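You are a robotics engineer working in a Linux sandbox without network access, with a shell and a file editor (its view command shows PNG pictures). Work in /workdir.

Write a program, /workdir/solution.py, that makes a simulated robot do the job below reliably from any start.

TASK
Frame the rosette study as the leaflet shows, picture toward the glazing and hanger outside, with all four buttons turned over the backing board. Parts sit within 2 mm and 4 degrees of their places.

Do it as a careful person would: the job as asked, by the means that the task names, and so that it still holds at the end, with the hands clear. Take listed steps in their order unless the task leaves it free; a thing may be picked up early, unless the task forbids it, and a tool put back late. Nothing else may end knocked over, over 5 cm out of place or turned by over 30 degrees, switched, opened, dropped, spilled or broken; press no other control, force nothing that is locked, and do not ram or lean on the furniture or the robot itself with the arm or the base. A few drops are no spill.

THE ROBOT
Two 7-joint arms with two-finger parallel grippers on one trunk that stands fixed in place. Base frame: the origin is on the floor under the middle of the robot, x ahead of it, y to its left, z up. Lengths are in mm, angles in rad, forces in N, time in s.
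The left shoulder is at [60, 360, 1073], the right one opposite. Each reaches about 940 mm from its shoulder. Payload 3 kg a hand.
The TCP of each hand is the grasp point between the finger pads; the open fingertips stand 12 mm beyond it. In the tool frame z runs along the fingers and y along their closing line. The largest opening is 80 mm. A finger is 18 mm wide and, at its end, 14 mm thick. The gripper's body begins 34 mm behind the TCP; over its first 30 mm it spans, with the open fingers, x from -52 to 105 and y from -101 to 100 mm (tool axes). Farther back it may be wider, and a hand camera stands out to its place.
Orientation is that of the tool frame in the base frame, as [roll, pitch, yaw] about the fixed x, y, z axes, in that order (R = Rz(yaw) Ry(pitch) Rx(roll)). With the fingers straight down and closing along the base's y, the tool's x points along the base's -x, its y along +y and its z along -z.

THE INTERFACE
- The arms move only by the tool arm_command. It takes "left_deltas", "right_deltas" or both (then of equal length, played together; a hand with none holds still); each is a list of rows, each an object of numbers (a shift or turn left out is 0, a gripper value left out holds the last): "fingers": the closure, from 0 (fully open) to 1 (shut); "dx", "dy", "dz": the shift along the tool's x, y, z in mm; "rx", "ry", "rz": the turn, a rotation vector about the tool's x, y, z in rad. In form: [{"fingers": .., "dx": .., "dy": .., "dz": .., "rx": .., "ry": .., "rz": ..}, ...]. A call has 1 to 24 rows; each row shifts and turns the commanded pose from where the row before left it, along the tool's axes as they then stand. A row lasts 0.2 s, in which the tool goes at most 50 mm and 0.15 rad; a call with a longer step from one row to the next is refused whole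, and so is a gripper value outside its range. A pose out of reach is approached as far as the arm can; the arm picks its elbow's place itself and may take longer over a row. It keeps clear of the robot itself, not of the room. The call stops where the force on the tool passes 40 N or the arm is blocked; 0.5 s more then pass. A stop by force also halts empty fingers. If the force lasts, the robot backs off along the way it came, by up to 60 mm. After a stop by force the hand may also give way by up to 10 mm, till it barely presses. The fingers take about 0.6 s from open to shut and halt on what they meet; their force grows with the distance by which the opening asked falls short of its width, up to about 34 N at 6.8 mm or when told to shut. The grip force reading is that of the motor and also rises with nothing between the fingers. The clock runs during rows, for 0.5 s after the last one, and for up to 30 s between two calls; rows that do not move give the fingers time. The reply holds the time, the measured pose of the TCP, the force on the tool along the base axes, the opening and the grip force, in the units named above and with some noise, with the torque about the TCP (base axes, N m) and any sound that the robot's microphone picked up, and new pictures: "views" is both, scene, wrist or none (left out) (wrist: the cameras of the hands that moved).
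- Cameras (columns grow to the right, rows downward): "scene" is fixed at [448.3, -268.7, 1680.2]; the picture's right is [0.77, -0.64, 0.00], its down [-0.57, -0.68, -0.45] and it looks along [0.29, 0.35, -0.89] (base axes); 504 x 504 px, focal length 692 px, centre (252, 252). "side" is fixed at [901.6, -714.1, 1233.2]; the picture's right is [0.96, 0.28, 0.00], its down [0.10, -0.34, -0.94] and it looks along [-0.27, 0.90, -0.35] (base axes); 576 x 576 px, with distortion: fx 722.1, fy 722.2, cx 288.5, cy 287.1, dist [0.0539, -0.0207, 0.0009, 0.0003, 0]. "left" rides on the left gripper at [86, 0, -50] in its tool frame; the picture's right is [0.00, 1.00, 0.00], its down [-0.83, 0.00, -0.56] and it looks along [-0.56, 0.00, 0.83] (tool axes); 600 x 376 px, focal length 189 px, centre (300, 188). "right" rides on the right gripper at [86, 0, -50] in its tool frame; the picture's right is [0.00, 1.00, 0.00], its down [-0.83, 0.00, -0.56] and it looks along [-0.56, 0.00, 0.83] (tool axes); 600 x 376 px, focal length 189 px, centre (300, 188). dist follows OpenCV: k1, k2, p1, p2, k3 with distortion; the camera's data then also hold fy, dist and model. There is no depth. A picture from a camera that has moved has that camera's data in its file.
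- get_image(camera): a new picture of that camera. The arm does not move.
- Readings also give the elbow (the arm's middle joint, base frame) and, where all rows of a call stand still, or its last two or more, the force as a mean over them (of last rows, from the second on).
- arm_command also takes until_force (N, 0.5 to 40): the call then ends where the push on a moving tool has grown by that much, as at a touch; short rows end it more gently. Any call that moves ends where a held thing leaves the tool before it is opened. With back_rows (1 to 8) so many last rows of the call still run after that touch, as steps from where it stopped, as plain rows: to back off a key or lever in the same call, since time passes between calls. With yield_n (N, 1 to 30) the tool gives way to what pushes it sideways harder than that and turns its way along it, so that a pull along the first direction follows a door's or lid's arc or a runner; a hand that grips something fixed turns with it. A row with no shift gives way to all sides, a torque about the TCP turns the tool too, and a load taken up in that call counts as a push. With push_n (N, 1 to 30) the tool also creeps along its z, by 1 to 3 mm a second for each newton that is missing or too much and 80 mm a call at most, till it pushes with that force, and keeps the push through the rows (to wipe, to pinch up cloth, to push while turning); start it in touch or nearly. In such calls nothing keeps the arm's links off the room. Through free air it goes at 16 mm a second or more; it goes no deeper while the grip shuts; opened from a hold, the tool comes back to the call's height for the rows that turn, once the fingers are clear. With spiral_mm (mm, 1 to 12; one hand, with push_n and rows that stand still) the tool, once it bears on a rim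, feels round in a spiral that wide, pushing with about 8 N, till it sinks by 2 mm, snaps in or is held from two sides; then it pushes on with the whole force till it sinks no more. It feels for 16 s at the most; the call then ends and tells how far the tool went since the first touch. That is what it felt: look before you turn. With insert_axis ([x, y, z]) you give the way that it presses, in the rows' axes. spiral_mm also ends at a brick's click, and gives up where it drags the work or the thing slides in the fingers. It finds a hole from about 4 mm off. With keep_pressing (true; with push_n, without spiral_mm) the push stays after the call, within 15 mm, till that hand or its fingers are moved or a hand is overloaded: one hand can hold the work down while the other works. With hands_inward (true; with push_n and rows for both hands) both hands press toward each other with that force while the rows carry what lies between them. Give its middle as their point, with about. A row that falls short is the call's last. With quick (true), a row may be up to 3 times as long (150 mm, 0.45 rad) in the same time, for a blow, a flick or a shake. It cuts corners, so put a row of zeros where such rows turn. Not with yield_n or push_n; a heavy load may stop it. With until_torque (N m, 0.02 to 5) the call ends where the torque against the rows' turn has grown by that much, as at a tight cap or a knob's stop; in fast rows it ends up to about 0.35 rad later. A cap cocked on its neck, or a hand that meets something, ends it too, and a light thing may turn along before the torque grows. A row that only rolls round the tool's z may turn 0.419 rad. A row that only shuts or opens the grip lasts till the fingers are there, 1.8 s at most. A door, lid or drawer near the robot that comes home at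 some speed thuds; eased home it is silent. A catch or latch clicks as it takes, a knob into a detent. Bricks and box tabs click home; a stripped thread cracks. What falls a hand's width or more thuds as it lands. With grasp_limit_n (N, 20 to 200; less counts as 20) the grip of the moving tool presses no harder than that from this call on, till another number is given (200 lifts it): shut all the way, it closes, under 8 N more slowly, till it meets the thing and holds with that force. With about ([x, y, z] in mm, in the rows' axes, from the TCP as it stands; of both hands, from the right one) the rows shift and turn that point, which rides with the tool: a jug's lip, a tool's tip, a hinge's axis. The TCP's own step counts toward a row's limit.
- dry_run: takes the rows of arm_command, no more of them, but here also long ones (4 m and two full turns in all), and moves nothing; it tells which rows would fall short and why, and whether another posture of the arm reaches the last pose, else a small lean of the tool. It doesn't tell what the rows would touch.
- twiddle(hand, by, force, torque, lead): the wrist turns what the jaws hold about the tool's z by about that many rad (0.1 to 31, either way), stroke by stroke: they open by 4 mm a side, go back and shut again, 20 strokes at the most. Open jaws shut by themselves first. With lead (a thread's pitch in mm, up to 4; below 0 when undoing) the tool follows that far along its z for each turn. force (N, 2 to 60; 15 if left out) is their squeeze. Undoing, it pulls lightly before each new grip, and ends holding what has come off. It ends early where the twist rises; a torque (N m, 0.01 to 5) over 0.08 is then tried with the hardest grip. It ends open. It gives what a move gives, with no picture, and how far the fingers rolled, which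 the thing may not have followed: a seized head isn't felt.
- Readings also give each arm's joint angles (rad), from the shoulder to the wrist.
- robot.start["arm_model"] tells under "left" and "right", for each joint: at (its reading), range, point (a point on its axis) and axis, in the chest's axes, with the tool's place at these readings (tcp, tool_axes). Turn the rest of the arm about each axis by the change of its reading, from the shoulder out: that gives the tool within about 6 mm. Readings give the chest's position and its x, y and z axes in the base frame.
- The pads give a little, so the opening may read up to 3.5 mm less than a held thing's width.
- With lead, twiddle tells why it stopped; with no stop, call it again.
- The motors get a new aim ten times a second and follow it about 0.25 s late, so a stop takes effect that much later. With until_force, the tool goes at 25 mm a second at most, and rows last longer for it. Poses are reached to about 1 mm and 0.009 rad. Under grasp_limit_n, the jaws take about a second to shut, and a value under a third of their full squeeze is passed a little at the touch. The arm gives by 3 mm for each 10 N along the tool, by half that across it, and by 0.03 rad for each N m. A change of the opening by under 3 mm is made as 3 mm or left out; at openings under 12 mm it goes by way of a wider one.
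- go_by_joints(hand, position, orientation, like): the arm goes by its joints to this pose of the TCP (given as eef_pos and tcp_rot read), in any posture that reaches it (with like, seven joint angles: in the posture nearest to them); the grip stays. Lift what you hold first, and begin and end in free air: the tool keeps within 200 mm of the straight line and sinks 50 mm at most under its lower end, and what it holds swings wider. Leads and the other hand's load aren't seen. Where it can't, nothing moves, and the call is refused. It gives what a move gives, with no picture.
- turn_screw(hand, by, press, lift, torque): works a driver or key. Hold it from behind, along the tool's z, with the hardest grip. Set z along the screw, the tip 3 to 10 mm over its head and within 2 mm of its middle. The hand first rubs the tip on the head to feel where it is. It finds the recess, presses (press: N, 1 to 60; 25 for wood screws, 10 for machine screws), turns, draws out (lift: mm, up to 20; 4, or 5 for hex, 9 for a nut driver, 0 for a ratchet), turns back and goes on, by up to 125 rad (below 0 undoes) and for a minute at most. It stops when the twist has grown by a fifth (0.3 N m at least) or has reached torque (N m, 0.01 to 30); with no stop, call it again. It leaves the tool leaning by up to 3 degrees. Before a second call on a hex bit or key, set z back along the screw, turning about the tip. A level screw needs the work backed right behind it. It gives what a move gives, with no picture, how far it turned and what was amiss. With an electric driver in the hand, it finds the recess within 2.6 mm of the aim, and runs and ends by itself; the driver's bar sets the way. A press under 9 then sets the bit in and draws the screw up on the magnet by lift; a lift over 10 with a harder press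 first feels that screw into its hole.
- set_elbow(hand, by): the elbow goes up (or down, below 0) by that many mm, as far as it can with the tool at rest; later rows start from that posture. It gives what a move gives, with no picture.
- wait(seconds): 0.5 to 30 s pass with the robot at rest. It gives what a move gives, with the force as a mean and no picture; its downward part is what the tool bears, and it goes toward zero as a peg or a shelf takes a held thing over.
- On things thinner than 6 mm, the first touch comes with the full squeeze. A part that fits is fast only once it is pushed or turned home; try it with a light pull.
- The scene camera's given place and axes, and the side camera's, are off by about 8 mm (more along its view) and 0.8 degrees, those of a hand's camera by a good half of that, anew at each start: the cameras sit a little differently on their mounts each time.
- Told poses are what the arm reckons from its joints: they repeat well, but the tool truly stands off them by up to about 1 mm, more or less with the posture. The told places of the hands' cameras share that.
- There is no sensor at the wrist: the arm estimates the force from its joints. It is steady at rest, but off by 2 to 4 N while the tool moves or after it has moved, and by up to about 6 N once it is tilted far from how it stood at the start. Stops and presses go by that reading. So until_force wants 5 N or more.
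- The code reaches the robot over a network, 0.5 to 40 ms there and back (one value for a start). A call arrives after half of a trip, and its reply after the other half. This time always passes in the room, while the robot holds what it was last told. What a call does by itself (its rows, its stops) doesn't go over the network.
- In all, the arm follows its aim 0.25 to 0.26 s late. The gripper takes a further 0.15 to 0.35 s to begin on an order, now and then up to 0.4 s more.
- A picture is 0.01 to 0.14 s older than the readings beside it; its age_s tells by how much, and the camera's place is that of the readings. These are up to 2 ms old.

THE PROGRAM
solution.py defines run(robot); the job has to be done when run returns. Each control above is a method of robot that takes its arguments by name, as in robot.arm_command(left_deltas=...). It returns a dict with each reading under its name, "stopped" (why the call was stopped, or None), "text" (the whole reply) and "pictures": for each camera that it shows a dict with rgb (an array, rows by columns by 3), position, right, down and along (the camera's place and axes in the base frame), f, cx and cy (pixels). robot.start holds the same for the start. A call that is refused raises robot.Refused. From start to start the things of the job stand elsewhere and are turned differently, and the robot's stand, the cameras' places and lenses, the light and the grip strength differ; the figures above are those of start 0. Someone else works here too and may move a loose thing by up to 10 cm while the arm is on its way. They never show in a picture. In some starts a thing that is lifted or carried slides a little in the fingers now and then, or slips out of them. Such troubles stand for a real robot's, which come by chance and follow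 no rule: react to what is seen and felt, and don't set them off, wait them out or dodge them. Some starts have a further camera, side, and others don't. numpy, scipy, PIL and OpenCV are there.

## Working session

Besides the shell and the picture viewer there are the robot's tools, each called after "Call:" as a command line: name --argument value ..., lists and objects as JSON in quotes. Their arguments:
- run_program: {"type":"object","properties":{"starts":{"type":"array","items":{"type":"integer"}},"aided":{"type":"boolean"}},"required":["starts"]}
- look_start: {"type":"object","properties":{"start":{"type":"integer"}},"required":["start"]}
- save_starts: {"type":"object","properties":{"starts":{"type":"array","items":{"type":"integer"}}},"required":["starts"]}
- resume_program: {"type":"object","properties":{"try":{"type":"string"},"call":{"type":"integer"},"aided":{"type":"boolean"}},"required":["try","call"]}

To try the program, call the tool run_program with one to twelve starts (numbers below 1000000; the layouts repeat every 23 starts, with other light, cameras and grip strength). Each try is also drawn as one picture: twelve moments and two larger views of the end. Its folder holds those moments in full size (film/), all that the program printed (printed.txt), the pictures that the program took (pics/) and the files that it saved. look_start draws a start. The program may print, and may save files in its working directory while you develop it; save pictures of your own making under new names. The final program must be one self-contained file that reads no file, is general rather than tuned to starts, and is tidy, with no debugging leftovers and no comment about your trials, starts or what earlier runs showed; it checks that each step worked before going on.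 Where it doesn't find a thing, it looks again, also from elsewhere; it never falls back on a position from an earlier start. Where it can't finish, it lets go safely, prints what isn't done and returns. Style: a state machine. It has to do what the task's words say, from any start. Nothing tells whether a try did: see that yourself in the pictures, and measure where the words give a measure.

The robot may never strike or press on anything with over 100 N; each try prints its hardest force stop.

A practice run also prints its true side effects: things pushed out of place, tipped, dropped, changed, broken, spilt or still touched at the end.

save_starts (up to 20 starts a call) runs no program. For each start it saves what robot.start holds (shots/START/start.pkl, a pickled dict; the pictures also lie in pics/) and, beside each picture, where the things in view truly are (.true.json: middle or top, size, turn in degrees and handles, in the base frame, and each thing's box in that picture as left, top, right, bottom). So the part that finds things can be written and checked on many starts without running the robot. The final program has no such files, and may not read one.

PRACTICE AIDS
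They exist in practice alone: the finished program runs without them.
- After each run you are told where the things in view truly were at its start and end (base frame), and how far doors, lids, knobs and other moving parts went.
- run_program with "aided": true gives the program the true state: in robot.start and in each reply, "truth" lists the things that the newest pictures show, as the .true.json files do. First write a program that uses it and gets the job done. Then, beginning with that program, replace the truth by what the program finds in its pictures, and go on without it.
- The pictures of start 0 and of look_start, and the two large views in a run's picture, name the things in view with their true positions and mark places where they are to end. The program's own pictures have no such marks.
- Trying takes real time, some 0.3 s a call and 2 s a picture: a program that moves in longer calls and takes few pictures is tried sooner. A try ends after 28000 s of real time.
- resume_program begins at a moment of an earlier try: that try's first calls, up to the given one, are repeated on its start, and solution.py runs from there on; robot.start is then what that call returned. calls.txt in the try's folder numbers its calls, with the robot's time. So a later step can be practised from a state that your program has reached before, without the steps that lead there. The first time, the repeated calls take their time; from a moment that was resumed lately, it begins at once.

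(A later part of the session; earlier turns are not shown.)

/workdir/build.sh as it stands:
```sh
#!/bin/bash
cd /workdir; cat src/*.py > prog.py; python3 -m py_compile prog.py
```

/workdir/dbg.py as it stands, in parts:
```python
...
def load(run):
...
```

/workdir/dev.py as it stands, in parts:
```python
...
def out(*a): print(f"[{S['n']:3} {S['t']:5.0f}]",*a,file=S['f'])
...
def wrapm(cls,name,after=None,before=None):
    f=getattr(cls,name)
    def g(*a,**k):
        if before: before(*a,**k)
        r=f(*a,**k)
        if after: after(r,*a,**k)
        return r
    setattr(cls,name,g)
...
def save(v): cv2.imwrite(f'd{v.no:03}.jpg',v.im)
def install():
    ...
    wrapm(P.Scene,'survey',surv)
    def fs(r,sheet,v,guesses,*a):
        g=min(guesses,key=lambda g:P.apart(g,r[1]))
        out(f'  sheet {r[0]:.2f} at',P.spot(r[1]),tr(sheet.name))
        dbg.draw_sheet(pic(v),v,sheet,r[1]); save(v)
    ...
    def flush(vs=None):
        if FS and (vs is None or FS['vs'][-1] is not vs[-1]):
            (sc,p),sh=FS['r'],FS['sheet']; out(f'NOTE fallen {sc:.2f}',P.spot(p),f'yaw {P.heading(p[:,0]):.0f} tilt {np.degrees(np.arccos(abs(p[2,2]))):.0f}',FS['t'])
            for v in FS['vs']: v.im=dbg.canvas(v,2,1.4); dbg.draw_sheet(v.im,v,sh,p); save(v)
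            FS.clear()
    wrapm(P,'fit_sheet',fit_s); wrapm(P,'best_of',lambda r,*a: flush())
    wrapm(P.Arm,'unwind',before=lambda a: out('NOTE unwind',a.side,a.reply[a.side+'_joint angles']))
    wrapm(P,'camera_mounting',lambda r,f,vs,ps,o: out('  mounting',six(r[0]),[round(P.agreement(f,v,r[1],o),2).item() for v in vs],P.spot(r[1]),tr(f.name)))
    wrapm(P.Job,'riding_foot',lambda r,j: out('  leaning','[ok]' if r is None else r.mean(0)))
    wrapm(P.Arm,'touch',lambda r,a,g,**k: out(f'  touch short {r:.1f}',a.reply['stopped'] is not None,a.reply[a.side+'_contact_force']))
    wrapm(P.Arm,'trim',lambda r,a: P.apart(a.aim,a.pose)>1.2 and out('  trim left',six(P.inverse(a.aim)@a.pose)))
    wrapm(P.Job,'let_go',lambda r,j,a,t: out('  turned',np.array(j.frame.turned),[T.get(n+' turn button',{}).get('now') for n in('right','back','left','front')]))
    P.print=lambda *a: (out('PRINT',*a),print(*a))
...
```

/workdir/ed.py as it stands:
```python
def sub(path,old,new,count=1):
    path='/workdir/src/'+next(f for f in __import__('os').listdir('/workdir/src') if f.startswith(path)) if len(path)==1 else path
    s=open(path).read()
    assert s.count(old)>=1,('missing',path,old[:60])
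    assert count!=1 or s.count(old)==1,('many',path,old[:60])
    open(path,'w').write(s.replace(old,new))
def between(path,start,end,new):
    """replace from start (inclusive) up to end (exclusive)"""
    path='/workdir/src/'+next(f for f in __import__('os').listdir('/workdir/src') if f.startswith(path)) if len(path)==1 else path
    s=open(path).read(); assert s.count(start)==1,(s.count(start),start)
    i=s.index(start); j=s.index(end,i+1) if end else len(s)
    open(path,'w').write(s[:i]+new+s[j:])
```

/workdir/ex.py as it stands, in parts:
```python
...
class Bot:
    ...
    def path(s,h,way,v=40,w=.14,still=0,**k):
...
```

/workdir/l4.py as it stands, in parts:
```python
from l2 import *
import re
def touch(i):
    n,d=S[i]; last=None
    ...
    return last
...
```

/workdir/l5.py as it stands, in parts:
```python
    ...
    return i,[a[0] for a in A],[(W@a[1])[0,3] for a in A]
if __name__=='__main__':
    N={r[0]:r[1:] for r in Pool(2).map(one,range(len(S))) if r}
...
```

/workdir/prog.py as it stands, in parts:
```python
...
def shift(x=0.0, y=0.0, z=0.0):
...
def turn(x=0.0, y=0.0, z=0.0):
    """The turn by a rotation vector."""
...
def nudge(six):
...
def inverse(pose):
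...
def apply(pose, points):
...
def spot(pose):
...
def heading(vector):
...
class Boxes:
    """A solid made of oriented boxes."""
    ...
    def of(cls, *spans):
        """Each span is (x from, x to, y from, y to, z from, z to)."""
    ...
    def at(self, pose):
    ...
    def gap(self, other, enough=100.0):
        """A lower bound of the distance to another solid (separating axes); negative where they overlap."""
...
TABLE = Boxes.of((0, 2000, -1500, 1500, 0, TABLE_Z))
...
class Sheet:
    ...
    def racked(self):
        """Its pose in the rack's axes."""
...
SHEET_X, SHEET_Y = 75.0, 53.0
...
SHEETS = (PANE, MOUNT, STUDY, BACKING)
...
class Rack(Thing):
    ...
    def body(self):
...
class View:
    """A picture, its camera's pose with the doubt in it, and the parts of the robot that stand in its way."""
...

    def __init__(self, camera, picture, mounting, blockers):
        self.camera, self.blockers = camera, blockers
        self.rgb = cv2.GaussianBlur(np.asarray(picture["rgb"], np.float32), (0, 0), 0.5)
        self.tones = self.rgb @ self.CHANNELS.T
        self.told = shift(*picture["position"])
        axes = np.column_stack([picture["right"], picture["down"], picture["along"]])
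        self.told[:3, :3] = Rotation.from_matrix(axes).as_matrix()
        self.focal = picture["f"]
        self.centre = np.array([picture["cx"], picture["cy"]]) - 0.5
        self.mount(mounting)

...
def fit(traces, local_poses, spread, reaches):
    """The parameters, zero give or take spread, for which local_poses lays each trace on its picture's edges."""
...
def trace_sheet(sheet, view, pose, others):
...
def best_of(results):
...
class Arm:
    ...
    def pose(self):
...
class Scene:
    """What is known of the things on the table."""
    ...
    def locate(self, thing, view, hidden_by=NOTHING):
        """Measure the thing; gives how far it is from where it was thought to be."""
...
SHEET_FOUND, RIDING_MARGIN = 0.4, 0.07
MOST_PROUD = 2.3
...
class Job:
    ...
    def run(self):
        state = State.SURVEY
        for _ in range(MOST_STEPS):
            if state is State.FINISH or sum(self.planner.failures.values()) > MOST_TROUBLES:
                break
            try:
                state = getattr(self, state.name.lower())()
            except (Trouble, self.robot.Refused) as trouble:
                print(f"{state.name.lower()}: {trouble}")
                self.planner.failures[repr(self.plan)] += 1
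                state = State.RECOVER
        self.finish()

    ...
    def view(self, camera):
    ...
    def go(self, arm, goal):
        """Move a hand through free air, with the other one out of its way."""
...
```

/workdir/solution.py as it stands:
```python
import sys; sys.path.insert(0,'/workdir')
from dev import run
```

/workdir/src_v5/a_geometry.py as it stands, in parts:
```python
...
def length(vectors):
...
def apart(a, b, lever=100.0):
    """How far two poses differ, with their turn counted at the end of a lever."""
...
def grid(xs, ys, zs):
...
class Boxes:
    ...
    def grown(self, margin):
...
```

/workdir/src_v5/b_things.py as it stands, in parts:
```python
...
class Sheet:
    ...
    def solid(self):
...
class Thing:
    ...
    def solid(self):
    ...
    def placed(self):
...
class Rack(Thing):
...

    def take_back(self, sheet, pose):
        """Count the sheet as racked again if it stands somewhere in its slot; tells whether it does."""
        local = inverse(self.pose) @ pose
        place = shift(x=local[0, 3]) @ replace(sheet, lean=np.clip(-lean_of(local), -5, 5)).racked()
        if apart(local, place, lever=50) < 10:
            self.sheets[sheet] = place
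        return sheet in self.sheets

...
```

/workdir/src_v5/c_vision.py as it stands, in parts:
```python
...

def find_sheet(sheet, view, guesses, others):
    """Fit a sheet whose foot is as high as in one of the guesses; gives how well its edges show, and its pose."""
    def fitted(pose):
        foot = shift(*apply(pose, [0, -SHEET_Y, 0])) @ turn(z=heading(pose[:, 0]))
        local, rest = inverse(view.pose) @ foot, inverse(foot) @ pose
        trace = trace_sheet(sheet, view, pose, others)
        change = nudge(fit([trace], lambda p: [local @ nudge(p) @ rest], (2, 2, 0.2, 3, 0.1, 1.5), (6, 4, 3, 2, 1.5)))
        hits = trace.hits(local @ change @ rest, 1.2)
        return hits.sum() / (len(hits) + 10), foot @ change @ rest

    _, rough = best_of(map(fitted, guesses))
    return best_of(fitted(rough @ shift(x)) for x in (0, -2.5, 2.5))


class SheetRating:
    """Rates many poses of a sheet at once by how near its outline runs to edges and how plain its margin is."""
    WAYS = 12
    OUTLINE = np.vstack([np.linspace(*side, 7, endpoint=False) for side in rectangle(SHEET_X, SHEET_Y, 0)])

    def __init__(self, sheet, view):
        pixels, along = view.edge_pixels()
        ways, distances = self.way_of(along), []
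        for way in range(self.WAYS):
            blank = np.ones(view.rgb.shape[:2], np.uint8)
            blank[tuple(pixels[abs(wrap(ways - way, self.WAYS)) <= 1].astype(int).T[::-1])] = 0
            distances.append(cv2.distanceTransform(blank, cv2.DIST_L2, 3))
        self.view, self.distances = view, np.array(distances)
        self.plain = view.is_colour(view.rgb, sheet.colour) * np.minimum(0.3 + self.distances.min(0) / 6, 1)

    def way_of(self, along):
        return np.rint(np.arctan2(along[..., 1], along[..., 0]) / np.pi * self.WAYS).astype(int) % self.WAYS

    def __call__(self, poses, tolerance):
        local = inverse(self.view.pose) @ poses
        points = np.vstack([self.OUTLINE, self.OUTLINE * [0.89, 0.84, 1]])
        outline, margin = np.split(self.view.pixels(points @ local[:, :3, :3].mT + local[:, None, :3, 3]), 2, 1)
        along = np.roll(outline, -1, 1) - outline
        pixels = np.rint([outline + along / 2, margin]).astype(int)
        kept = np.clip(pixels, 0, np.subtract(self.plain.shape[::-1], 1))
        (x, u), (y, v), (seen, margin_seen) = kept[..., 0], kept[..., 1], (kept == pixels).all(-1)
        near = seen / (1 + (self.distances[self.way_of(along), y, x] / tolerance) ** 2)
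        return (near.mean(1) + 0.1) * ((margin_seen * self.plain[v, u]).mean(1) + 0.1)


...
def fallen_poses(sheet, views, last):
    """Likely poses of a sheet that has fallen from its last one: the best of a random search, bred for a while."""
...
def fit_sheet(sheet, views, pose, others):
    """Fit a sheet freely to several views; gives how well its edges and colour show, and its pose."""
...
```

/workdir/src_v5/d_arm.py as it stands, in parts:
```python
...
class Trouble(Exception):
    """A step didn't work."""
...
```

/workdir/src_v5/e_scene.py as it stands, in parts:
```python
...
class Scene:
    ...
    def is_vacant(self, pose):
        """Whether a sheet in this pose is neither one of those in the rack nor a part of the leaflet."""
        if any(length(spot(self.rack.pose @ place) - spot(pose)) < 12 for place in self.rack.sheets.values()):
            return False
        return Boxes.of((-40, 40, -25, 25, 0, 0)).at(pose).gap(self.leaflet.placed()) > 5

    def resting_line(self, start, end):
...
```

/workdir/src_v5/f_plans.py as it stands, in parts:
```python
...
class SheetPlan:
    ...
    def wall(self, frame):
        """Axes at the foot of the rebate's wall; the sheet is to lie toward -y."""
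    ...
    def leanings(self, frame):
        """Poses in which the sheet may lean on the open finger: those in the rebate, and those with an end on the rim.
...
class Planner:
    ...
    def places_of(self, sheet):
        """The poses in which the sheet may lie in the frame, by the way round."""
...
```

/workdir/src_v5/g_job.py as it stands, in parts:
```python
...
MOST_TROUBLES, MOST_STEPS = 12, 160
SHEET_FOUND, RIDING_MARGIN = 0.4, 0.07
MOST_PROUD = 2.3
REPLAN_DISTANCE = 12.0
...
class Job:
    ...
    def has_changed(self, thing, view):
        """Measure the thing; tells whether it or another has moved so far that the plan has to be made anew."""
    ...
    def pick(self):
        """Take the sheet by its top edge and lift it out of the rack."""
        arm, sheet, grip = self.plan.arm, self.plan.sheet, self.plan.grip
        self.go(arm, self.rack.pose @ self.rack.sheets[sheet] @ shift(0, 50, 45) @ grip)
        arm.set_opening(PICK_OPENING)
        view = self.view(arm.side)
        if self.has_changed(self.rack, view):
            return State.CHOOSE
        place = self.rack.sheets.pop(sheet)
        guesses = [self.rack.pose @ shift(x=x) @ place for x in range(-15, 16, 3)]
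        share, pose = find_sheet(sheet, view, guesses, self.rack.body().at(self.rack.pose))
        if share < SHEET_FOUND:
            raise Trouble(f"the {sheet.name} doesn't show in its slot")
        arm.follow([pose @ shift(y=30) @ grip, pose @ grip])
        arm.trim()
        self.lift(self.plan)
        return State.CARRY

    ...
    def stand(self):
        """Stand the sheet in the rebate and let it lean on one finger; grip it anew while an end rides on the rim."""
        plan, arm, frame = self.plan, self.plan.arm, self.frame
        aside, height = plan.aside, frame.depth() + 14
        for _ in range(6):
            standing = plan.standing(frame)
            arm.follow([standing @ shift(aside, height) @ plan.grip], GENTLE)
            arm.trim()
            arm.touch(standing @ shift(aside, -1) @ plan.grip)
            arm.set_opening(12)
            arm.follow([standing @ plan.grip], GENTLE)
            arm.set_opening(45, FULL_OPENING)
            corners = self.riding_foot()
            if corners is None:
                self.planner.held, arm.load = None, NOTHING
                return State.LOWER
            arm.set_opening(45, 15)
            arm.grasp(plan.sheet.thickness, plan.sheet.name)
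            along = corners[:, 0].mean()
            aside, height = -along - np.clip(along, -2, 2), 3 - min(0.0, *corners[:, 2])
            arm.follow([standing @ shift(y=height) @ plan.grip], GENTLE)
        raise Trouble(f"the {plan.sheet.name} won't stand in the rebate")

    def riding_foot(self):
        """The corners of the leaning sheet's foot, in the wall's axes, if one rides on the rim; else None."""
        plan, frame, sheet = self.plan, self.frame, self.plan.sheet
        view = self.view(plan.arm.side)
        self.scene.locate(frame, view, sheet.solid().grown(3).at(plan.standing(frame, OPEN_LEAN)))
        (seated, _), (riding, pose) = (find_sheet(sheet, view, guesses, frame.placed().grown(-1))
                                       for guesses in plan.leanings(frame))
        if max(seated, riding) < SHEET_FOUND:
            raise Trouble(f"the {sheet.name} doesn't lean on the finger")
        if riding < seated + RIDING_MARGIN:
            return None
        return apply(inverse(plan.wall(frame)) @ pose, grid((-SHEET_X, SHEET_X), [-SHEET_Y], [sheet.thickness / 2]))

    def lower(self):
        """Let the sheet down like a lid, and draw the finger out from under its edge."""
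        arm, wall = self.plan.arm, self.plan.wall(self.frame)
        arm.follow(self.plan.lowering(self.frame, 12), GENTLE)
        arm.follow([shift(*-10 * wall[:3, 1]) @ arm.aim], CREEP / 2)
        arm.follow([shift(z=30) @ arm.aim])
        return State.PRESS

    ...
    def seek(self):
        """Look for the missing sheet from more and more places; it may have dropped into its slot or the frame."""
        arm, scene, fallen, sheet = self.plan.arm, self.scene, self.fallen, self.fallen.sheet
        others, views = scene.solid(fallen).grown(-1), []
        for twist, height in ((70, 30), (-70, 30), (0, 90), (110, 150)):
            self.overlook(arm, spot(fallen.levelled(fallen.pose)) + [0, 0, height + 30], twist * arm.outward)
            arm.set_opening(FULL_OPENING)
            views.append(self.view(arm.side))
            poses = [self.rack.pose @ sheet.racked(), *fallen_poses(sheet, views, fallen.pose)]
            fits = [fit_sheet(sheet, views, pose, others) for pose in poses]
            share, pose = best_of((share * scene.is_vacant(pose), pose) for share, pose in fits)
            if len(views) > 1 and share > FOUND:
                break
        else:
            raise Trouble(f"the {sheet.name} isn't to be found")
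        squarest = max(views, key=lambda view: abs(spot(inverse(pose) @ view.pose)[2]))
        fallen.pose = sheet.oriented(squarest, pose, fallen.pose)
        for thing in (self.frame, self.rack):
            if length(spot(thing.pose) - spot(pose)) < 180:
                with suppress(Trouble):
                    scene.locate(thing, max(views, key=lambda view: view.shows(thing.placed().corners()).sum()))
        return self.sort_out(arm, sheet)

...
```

View /workdir/v/a.jpg

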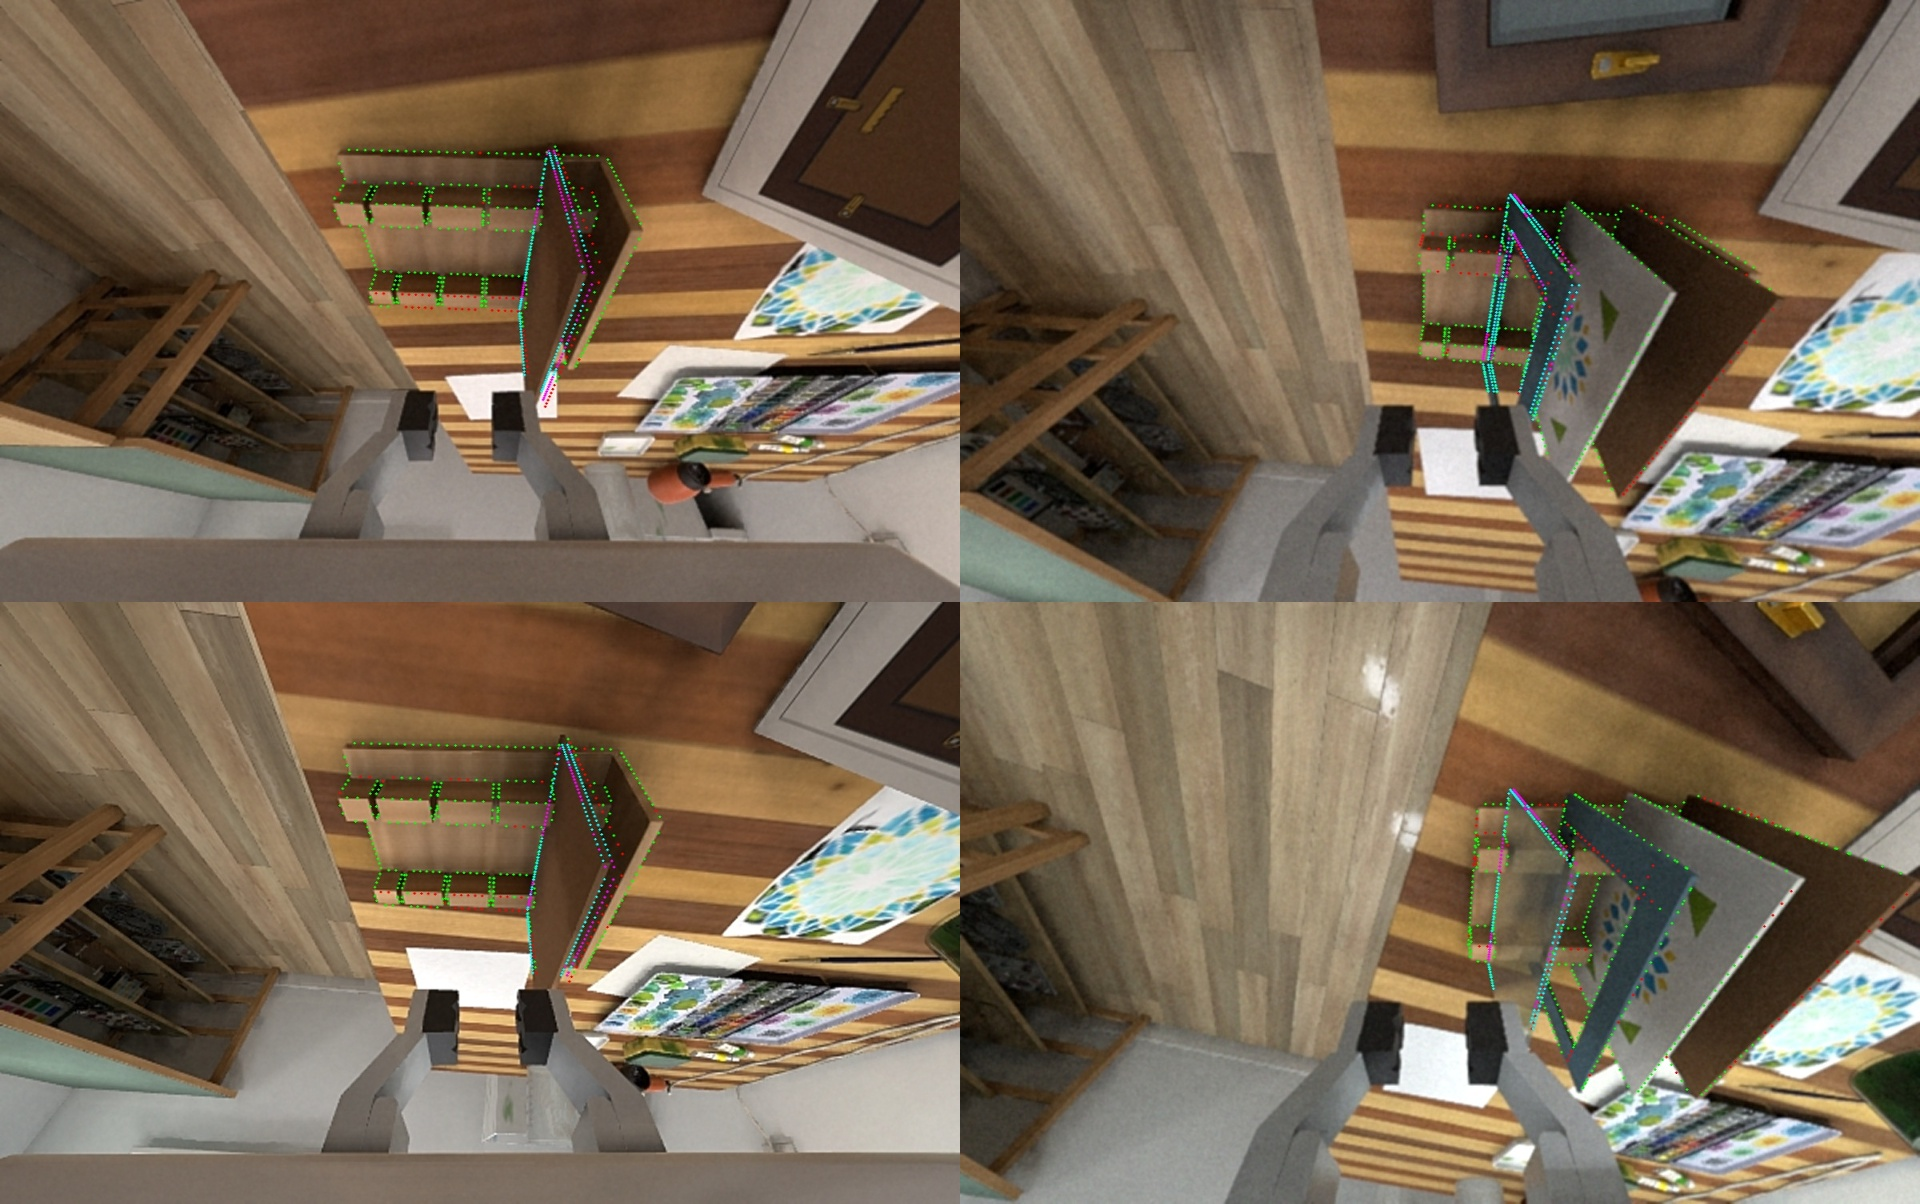

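```bash
cd /workdir && cat > p2.py <<'E'
import glob,re,pickle,os,sys,numpy as np
S=[]
for r in sorted(glob.glob('runs/0*')):
    n=r.split('/')[-1]
    if n[:3] not in sys.argv[1:] or not os.path.exists(r+'/log.pkl'): continue
    nos={};st=''
    for l in open(r+'/out.txt'):
        t=l[12:].strip()
        if t[:4].isupper() and t[:4] not in('PRIN','NOTE'): st=t
        if st.startswith('PICK') and t.startswith('sheet') and 'true' in t: nos[int(l[1:4])]=st
    for b in pickle.load(open(r+'/log.pkl','rb')):
        d=pickle.loads(b)
        if d['no'] in nos: S.append((n,d))
pickle.dump(S,open('pick.pkl','wb')); print(len(S))
E
python3 p2.py 023 033 034 035
cat > p3.py <<'E'
import pickle,sys,time,numpy as np, prog as P, dbg
from multiprocessing import Pool
from prog import *
np.set_printoptions(precision=2,suppress=True,linewidth=170)
S=pickle.load(open('pick.pkl','rb'))
def find2(sheet, view, guesses, others, spread, xs):
    def fitted(pose):
        foot = shift(*apply(pose, [0, -SHEET_Y, 0])) @ turn(z=heading(pose[:, 0]))
        local, rest = inverse(view.pose) @ foot, inverse(foot) @ pose
        trace = trace_sheet(sheet, view, pose, others)
        change = nudge(fit([trace], lambda p: [local @ nudge(p) @ rest], spread, (6, 4, 3, 2, 1.5)))
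        hits = trace.hits(local @ change @ rest, 1.2)
        return hits.sum() / (len(hits) + 10), foot @ change @ rest
    _, rough = best_of(map(fitted, guesses))
    return best_of(fitted(rough @ shift(x)) for x in xs)
def prep(i):
    n,d=S[i]; t=d['told']
    v=P.View(d['cam'],dict(rgb=d['rgb'],position=t[:3,3],right=t[:3,0],down=t[:3,1],along=t[:3,2],f=d['focal'],cx=d['centre'][0]+.5,cy=d['centre'][1]+.5),P.inverse(t)@d['pose'],P.Boxes(**d['blockers']))
    sc=P.Scene()
    for th,p in zip(sc.things,d['things']): th.pose=p
    sc.frame.sheets=list(P.SHEETS[:d['framed']]); sc.rack.sheets={q:q.racked() for q in P.SHEETS[4-d['racked']:]}
    sh=P.SHEETS[d['framed']]; sc.locate(sc.rack,v)
    return v,sc,sh,d['truth'][sh.name]
def one(i):
    v,sc,sh,T=prep(i); rk=sc.rack; o=rk.body().at(rk.pose)
    G=lambda xs,ls:[rk.pose@shift(x=x)@replace(sh,lean=sh.lean*l).racked() for x in xs for l in ls]
    L=(2,2,.2,3,.1,1.5); St=(.4,2,.2,3,.1,1.5)
    R=[(0,G([0],[1])[0]),find2(sh,v,G(range(-15,16,3),[1]),o,L,(0,-2.5,2.5)),find2(sh,v,G(range(-15,16,3),[1,0,-1]),o,L,(0,-2.5,2.5)),find2(sh,v,G([0],[1,.5,0,-.5,-1]),o,St,(0,-.5,.5))]
    E=turn(z=-T['yaw'])[:2,:2]
    return [[r[0],*E@(spot(r[1])-T['centre'])[:2]] for r in R]
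if __name__=='__main__':
    R=np.array(Pool(2).map(one,range(len(S)))); np.save('/tmp/p3.npy',R)
    print('rms',np.sqrt((R[:,:,1:]**2).mean(0)).T,'max',abs(R[:,:,1:]).max(0).T,'n>2',(abs(R[:,:,1])>2).sum(0),'min score',R[:,:,0].min(0))
    for i in np.argsort(R[:,3,0]-R[:,2,0])[:8]: print(i,S[i][0],S[i][1]['no'],R[i].ravel())
    print()
    for i in np.argsort(-abs(R[:,3,1]))[:6]: print(i,S[i][0],S[i][1]['no'],R[i].ravel())
E
time python3 p3.py
```

```text
161
rms [[1.45 1.69 1.31 1.41]
 [1.43 1.09 1.09 1.1 ]] max [[12.49  6.19  6.19 11.89]
 [ 4.29  4.5   2.9   2.94]] n>2 [ 8 27 12  7] min score [0.   0.46 0.58 0.43]
91 034_start1002 142 [ 0.   12.49  0.13  0.75 -0.02 -0.39  0.75 -0.02 -0.39  0.43 11.89  0.64]
52 033_start1003 49 [ 0.    4.63 -1.39  0.82 -0.53 -1.19  0.82 -0.53 -1.19  0.68  3.58 -0.94]
6 023_start17 90 [ 0.    0.05  4.17  0.8  -3.33  1.5   0.81 -3.74  1.41  0.77 -0.22  1.71]
92 034_start1002 293 [ 0.    1.02 -0.9   0.73 -2.33 -0.79  0.73 -2.33 -0.79  0.71  0.44 -0.68]
119 035_start1036 100 [ 0.   -1.97  4.    0.65 -4.62  1.01  0.7  -5.3   0.87  0.68 -2.25  1.09]
141 035_start1042 27 [ 0.   -0.31  0.89  0.6  -2.82  0.6   0.6  -2.82  0.6   0.58 -1.04  0.76]
142 035_start1042 110 [ 0.   -1.16  1.    0.71 -3.36  0.48  0.71 -3.36  0.48  0.69 -1.19  0.58]
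40 033_start1000 22 [ 0.   -0.62 -2.26  0.65  1.54 -1.54  0.65  1.54 -1.54  0.64 -0.82 -1.53]

91 034_start1002 142 [ 0.   12.49  0.13  0.75 -0.02 -0.39  0.75 -0.02 -0.39  0.43 11.89  0.64]
118 035_start1036 56 [ 0.   -3.61  0.6   0.76 -6.19  0.67  0.76 -6.19  0.67  0.74 -3.72  0.82]
52 033_start1003 49 [ 0.    4.63 -1.39  0.82 -0.53 -1.19  0.82 -0.53 -1.19  0.68  3.58 -0.94]
15 023_start20 141 [ 0.    2.25 -0.36  0.79  2.35  0.06  0.79  2.35  0.06  0.79  2.47  0.08]
119 035_start1036 100 [ 0.   -1.97  4.    0.65 -4.62  1.01  0.7  -5.3   0.87  0.68 -2.25  1.09]
85 033_start1011 81 [ 0.    1.41 -0.49  0.82  2.06 -0.65  0.82  2.06 -0.65  0.82  2.03 -0.63]
real	2m19.257s
user	4m19.823s
sys	0m3.328s
```

```bash
cd /workdir && cat > e2.py <<'E'
from ed import *
between('c','def find_sheet(','class SheetRating','''def fit_standing(sheet, view, guesses, others, play):
    """Fit a sheet that stands as high as in one of the guesses, with that play along its foot."""
    def fitted(pose):
        foot = shift(*apply(pose, [0, -SHEET_Y, 0])) @ turn(z=heading(pose[:, 0]))
        local, rest = inverse(view.pose) @ foot, inverse(foot) @ pose
        trace, spread = trace_sheet(sheet, view, pose, others), (play, 2, 0.2, 3, 0.1, 1.5)
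        change = nudge(fit([trace], lambda p: [local @ nudge(p) @ rest], spread, (6, 4, 3, 2, 1.5)))
        hits = trace.hits(local @ change @ rest, 1.2)
        return hits.sum() / (len(hits) + 10), foot @ change @ rest

    _, rough = best_of(map(fitted, guesses))
    return best_of(fitted(rough @ shift(side * 1.25 * play)) for side in (0, -1, 1))


def find_sheet(sheet, view, centred, shifted, others, margin):
    """Find a standing sheet near a centred guess, unless a shifted one does better by the margin.

    Gives how well its edges show, its pose, and whether it is shifted.
    """
    proper, astray = fit_standing(sheet, view, centred, others, 0.4), fit_standing(sheet, view, shifted, others, 2.0)
    return (*astray, True) if astray[0] > proper[0] + margin else (*proper, False)


''')
sub('b','''    def take_back(self''','''    def guesses(self, sheet, offsets):
        """Poses in which the sheet may stand in its slot, that far along it."""
        return [self.pose @ shift(x=x) @ replace(sheet, lean=share * sheet.lean).racked()
                for x in offsets for share in (1, 0.3, -0.3, -1)]

    def take_back(self''')
sub('g','SHEET_FOUND, RIDING_MARGIN = 0.4, 0.07\nMOST_PROUD = 2.3','SHEET_FOUND, SLIGHT_MARGIN, CLEAR_MARGIN = 0.4, 0.03, 0.1\nEARLY_TOUCH, MOST_PROUD = 4.5, 2.3')
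between('g','        place = self.rack.sheets.pop(sheet)','        if share < SHEET_FOUND:\n            raise Trouble(f"the {sheet.name} doesn\'t show in its slot','''        del rack.sheets[sheet]
        centred, shifted = rack.guesses(sheet, [0]), rack.guesses(sheet, place[0, 3] + np.arange(-15, 16, 3))
        share, pose, _ = find_sheet(sheet, view, centred, shifted, rack.body().at(rack.pose), CLEAR_MARGIN)
''')
sub('g','''        arm, sheet, grip = self.plan.arm, self.plan.sheet, self.plan.grip
        self.go(arm, self.rack.pose @ self.rack.sheets[sheet] @ shift(0, 50, 45) @ grip)
''','''        arm, sheet, grip, rack = self.plan.arm, self.plan.sheet, self.plan.grip, self.rack
        place = rack.sheets[sheet]
        self.go(arm, rack.pose @ place @ shift(0, 50, 45) @ grip)
''')
sub('g','''        if self.has_changed(self.rack, view):''','''        if self.has_changed(rack, view):''')
sub('g','''            arm.touch(standing @ shift(aside, -1) @ plan.grip)''','''            short = arm.touch(standing @ shift(aside, -1) @ plan.grip)''')
sub('g','corners = self.riding_foot()','corners = self.riding_foot(SLIGHT_MARGIN if short > EARLY_TOUCH else CLEAR_MARGIN)')
sub('g','def riding_foot(self):','def riding_foot(self, margin):')
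between('g','        (seated, _), (riding, pose) =','    def lower(self)','''        share, pose, rides = find_sheet(sheet, view, *plan.leanings(frame), frame.placed().grown(-1), margin)
        if share < SHEET_FOUND:
            raise Trouble(f"the {sheet.name} doesn't lean on the finger")
        corners = grid((-SHEET_X, SHEET_X), [-SHEET_Y], [sheet.thickness / 2])
        return apply(inverse(plan.wall(frame)) @ pose, corners) if rides else None

''')
sub('g','''            poses = [self.rack.pose @ sheet.racked(), *fallen_poses(sheet, views, fallen.pose)]
            fits = [fit_sheet(sheet, views, pose, others) for pose in poses]
''','''            fits = [fit_sheet(sheet, views, pose, others) for pose in (*places, *fallen_poses(sheet, views, fallen.pose))]
''')
sub('g','''        others, views = scene.solid(fallen).grown(-1), []
''','''        others, views = scene.solid(fallen).grown(-1), []
        places = self.rack.pose @ sheet.racked(), *self.planner.places_of(sheet).values()
''')
sub('g','''            fits = [fit_sheet(sheet, views, pose, others) for pose in (*places, *fallen_poses(sheet, views, fallen.pose))]
''','''            guesses = *places, *fallen_poses(sheet, views, fallen.pose)
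            fits = [fit_sheet(sheet, views, guess, others) for guess in guesses]
''')
sub('e','''        """Whether a sheet in this pose is neither one of those in the rack nor a part of the leaflet."""
        if any(length(spot(self.rack.pose @ place) - spot(pose)) < 12 for place in self.rack.sheets.values()):
            return False
        return Boxes.of((-40, 40, -25, 25, 0, 0)).at(pose).gap(self.leaflet.placed()) > 5
''','''        """Whether a sheet in this pose is not one of those in the rack, part of the leaflet or sunk in the table."""
        if any(length(spot(self.rack.pose @ place) - spot(pose)) < 12 for place in self.rack.sheets.values()):
            return False
        return Boxes.of((-40, 40, -25, 25, 0, 0)).at(pose).gap(self.leaflet.placed() + TABLE.grown(-10)) > 5
''')
sub('/workdir/dev.py','''    def fs(r,sheet,v,guesses,*a):
        g=min(guesses,key=lambda g:P.apart(g,r[1]))
        out(f'  sheet {r[0]:.2f} at',P.spot(r[1]),tr(sheet.name))''','''    SC=[]
    wrapm(P,'fit_standing',lambda r,*a: SC.append(r[0]))
    def fs(r,sheet,v,*a):
        out(f'  sheet {r[0]:.2f} at',P.spot(r[1]),tr(sheet.name),f'margin {SC[-1]-SC[-2]:.2f}')''')
sub('/workdir/dev.py',"lambda r,j: out('  leaning'","lambda r,j,m: out('  leaning'")
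E
python3 e2.py && ./build.sh && awk 'length>120{print FILENAME":"FNR": "$0}' src/*.py; python3 unused.py; cat > chk.py <<'E'
"""offline check of the built find_sheet on the leaning set"""
from l4 import *
def one(i):
    r=prep(i)
    if not r: return None
    v,sc,plan,tr=r; f=sc.frame
    s,p,rides=P.find_sheet(plan.sheet,v,*plan.leanings(f),f.placed().grown(-1),P.SLIGHT_MARGIN if touch(i)>P.EARLY_TOUCH else P.CLEAR_MARGIN)
    return i,s,rides,not(tr[2]<2.5 and tr[1]<2.2)
if __name__=='__main__':
    R=[r for r in Pool(2).map(one,range(len(S))) if r]; print(len(R),[r for r in R if r[2]!=r[3]],sorted(round(r[1],2).item() for r in R)[:6])
E
python3 chk.py
```

```text
once: ['calibrate', 'inspect', 'recover', 'seek', '__call__', 'carry', '__add__', 'tip_up', 'choose']
likely_poses 250 {'view', 'around', 'radius'}
268 [] [0.46, 0.48, 0.5, 0.51, 0.51, 0.51]
```

```bash
cd /workdir && python3 - <<'E'
from ed import *
sub('g','except (Trouble, self.robot.Refused) as trouble:','except (Trouble, self.robot.Refused, np.linalg.LinAlgError) as trouble:')
E
./build.sh && cp prog.py solution.py && rm -rf src_v6 && cp -r src src_v6; head -12 solution.py
```

```text
"""Frame the rosette study: pane, mount, study and backing board, then the four buttons.

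A hand takes each sheet from the rack by its top edge and stands it in the frame's rebate.  The fingers
open, the hand's camera checks how the sheet leans there, and it is lowered on one finger like a lid.
Each button is pinched by its fin, pressed down and twisted over the board.  A rack or frame that is
out of reach or hemmed in is first drawn aside, and put back at the end.  A sheet that slips from the
fingers is looked for, and taken up again or slid into the frame where it lies so that this can be done.

Lengths are in mm, angles in degrees, and poses are 4 x 4 matrices in the base frame.
"""
import itertools
from collections import Counter
```

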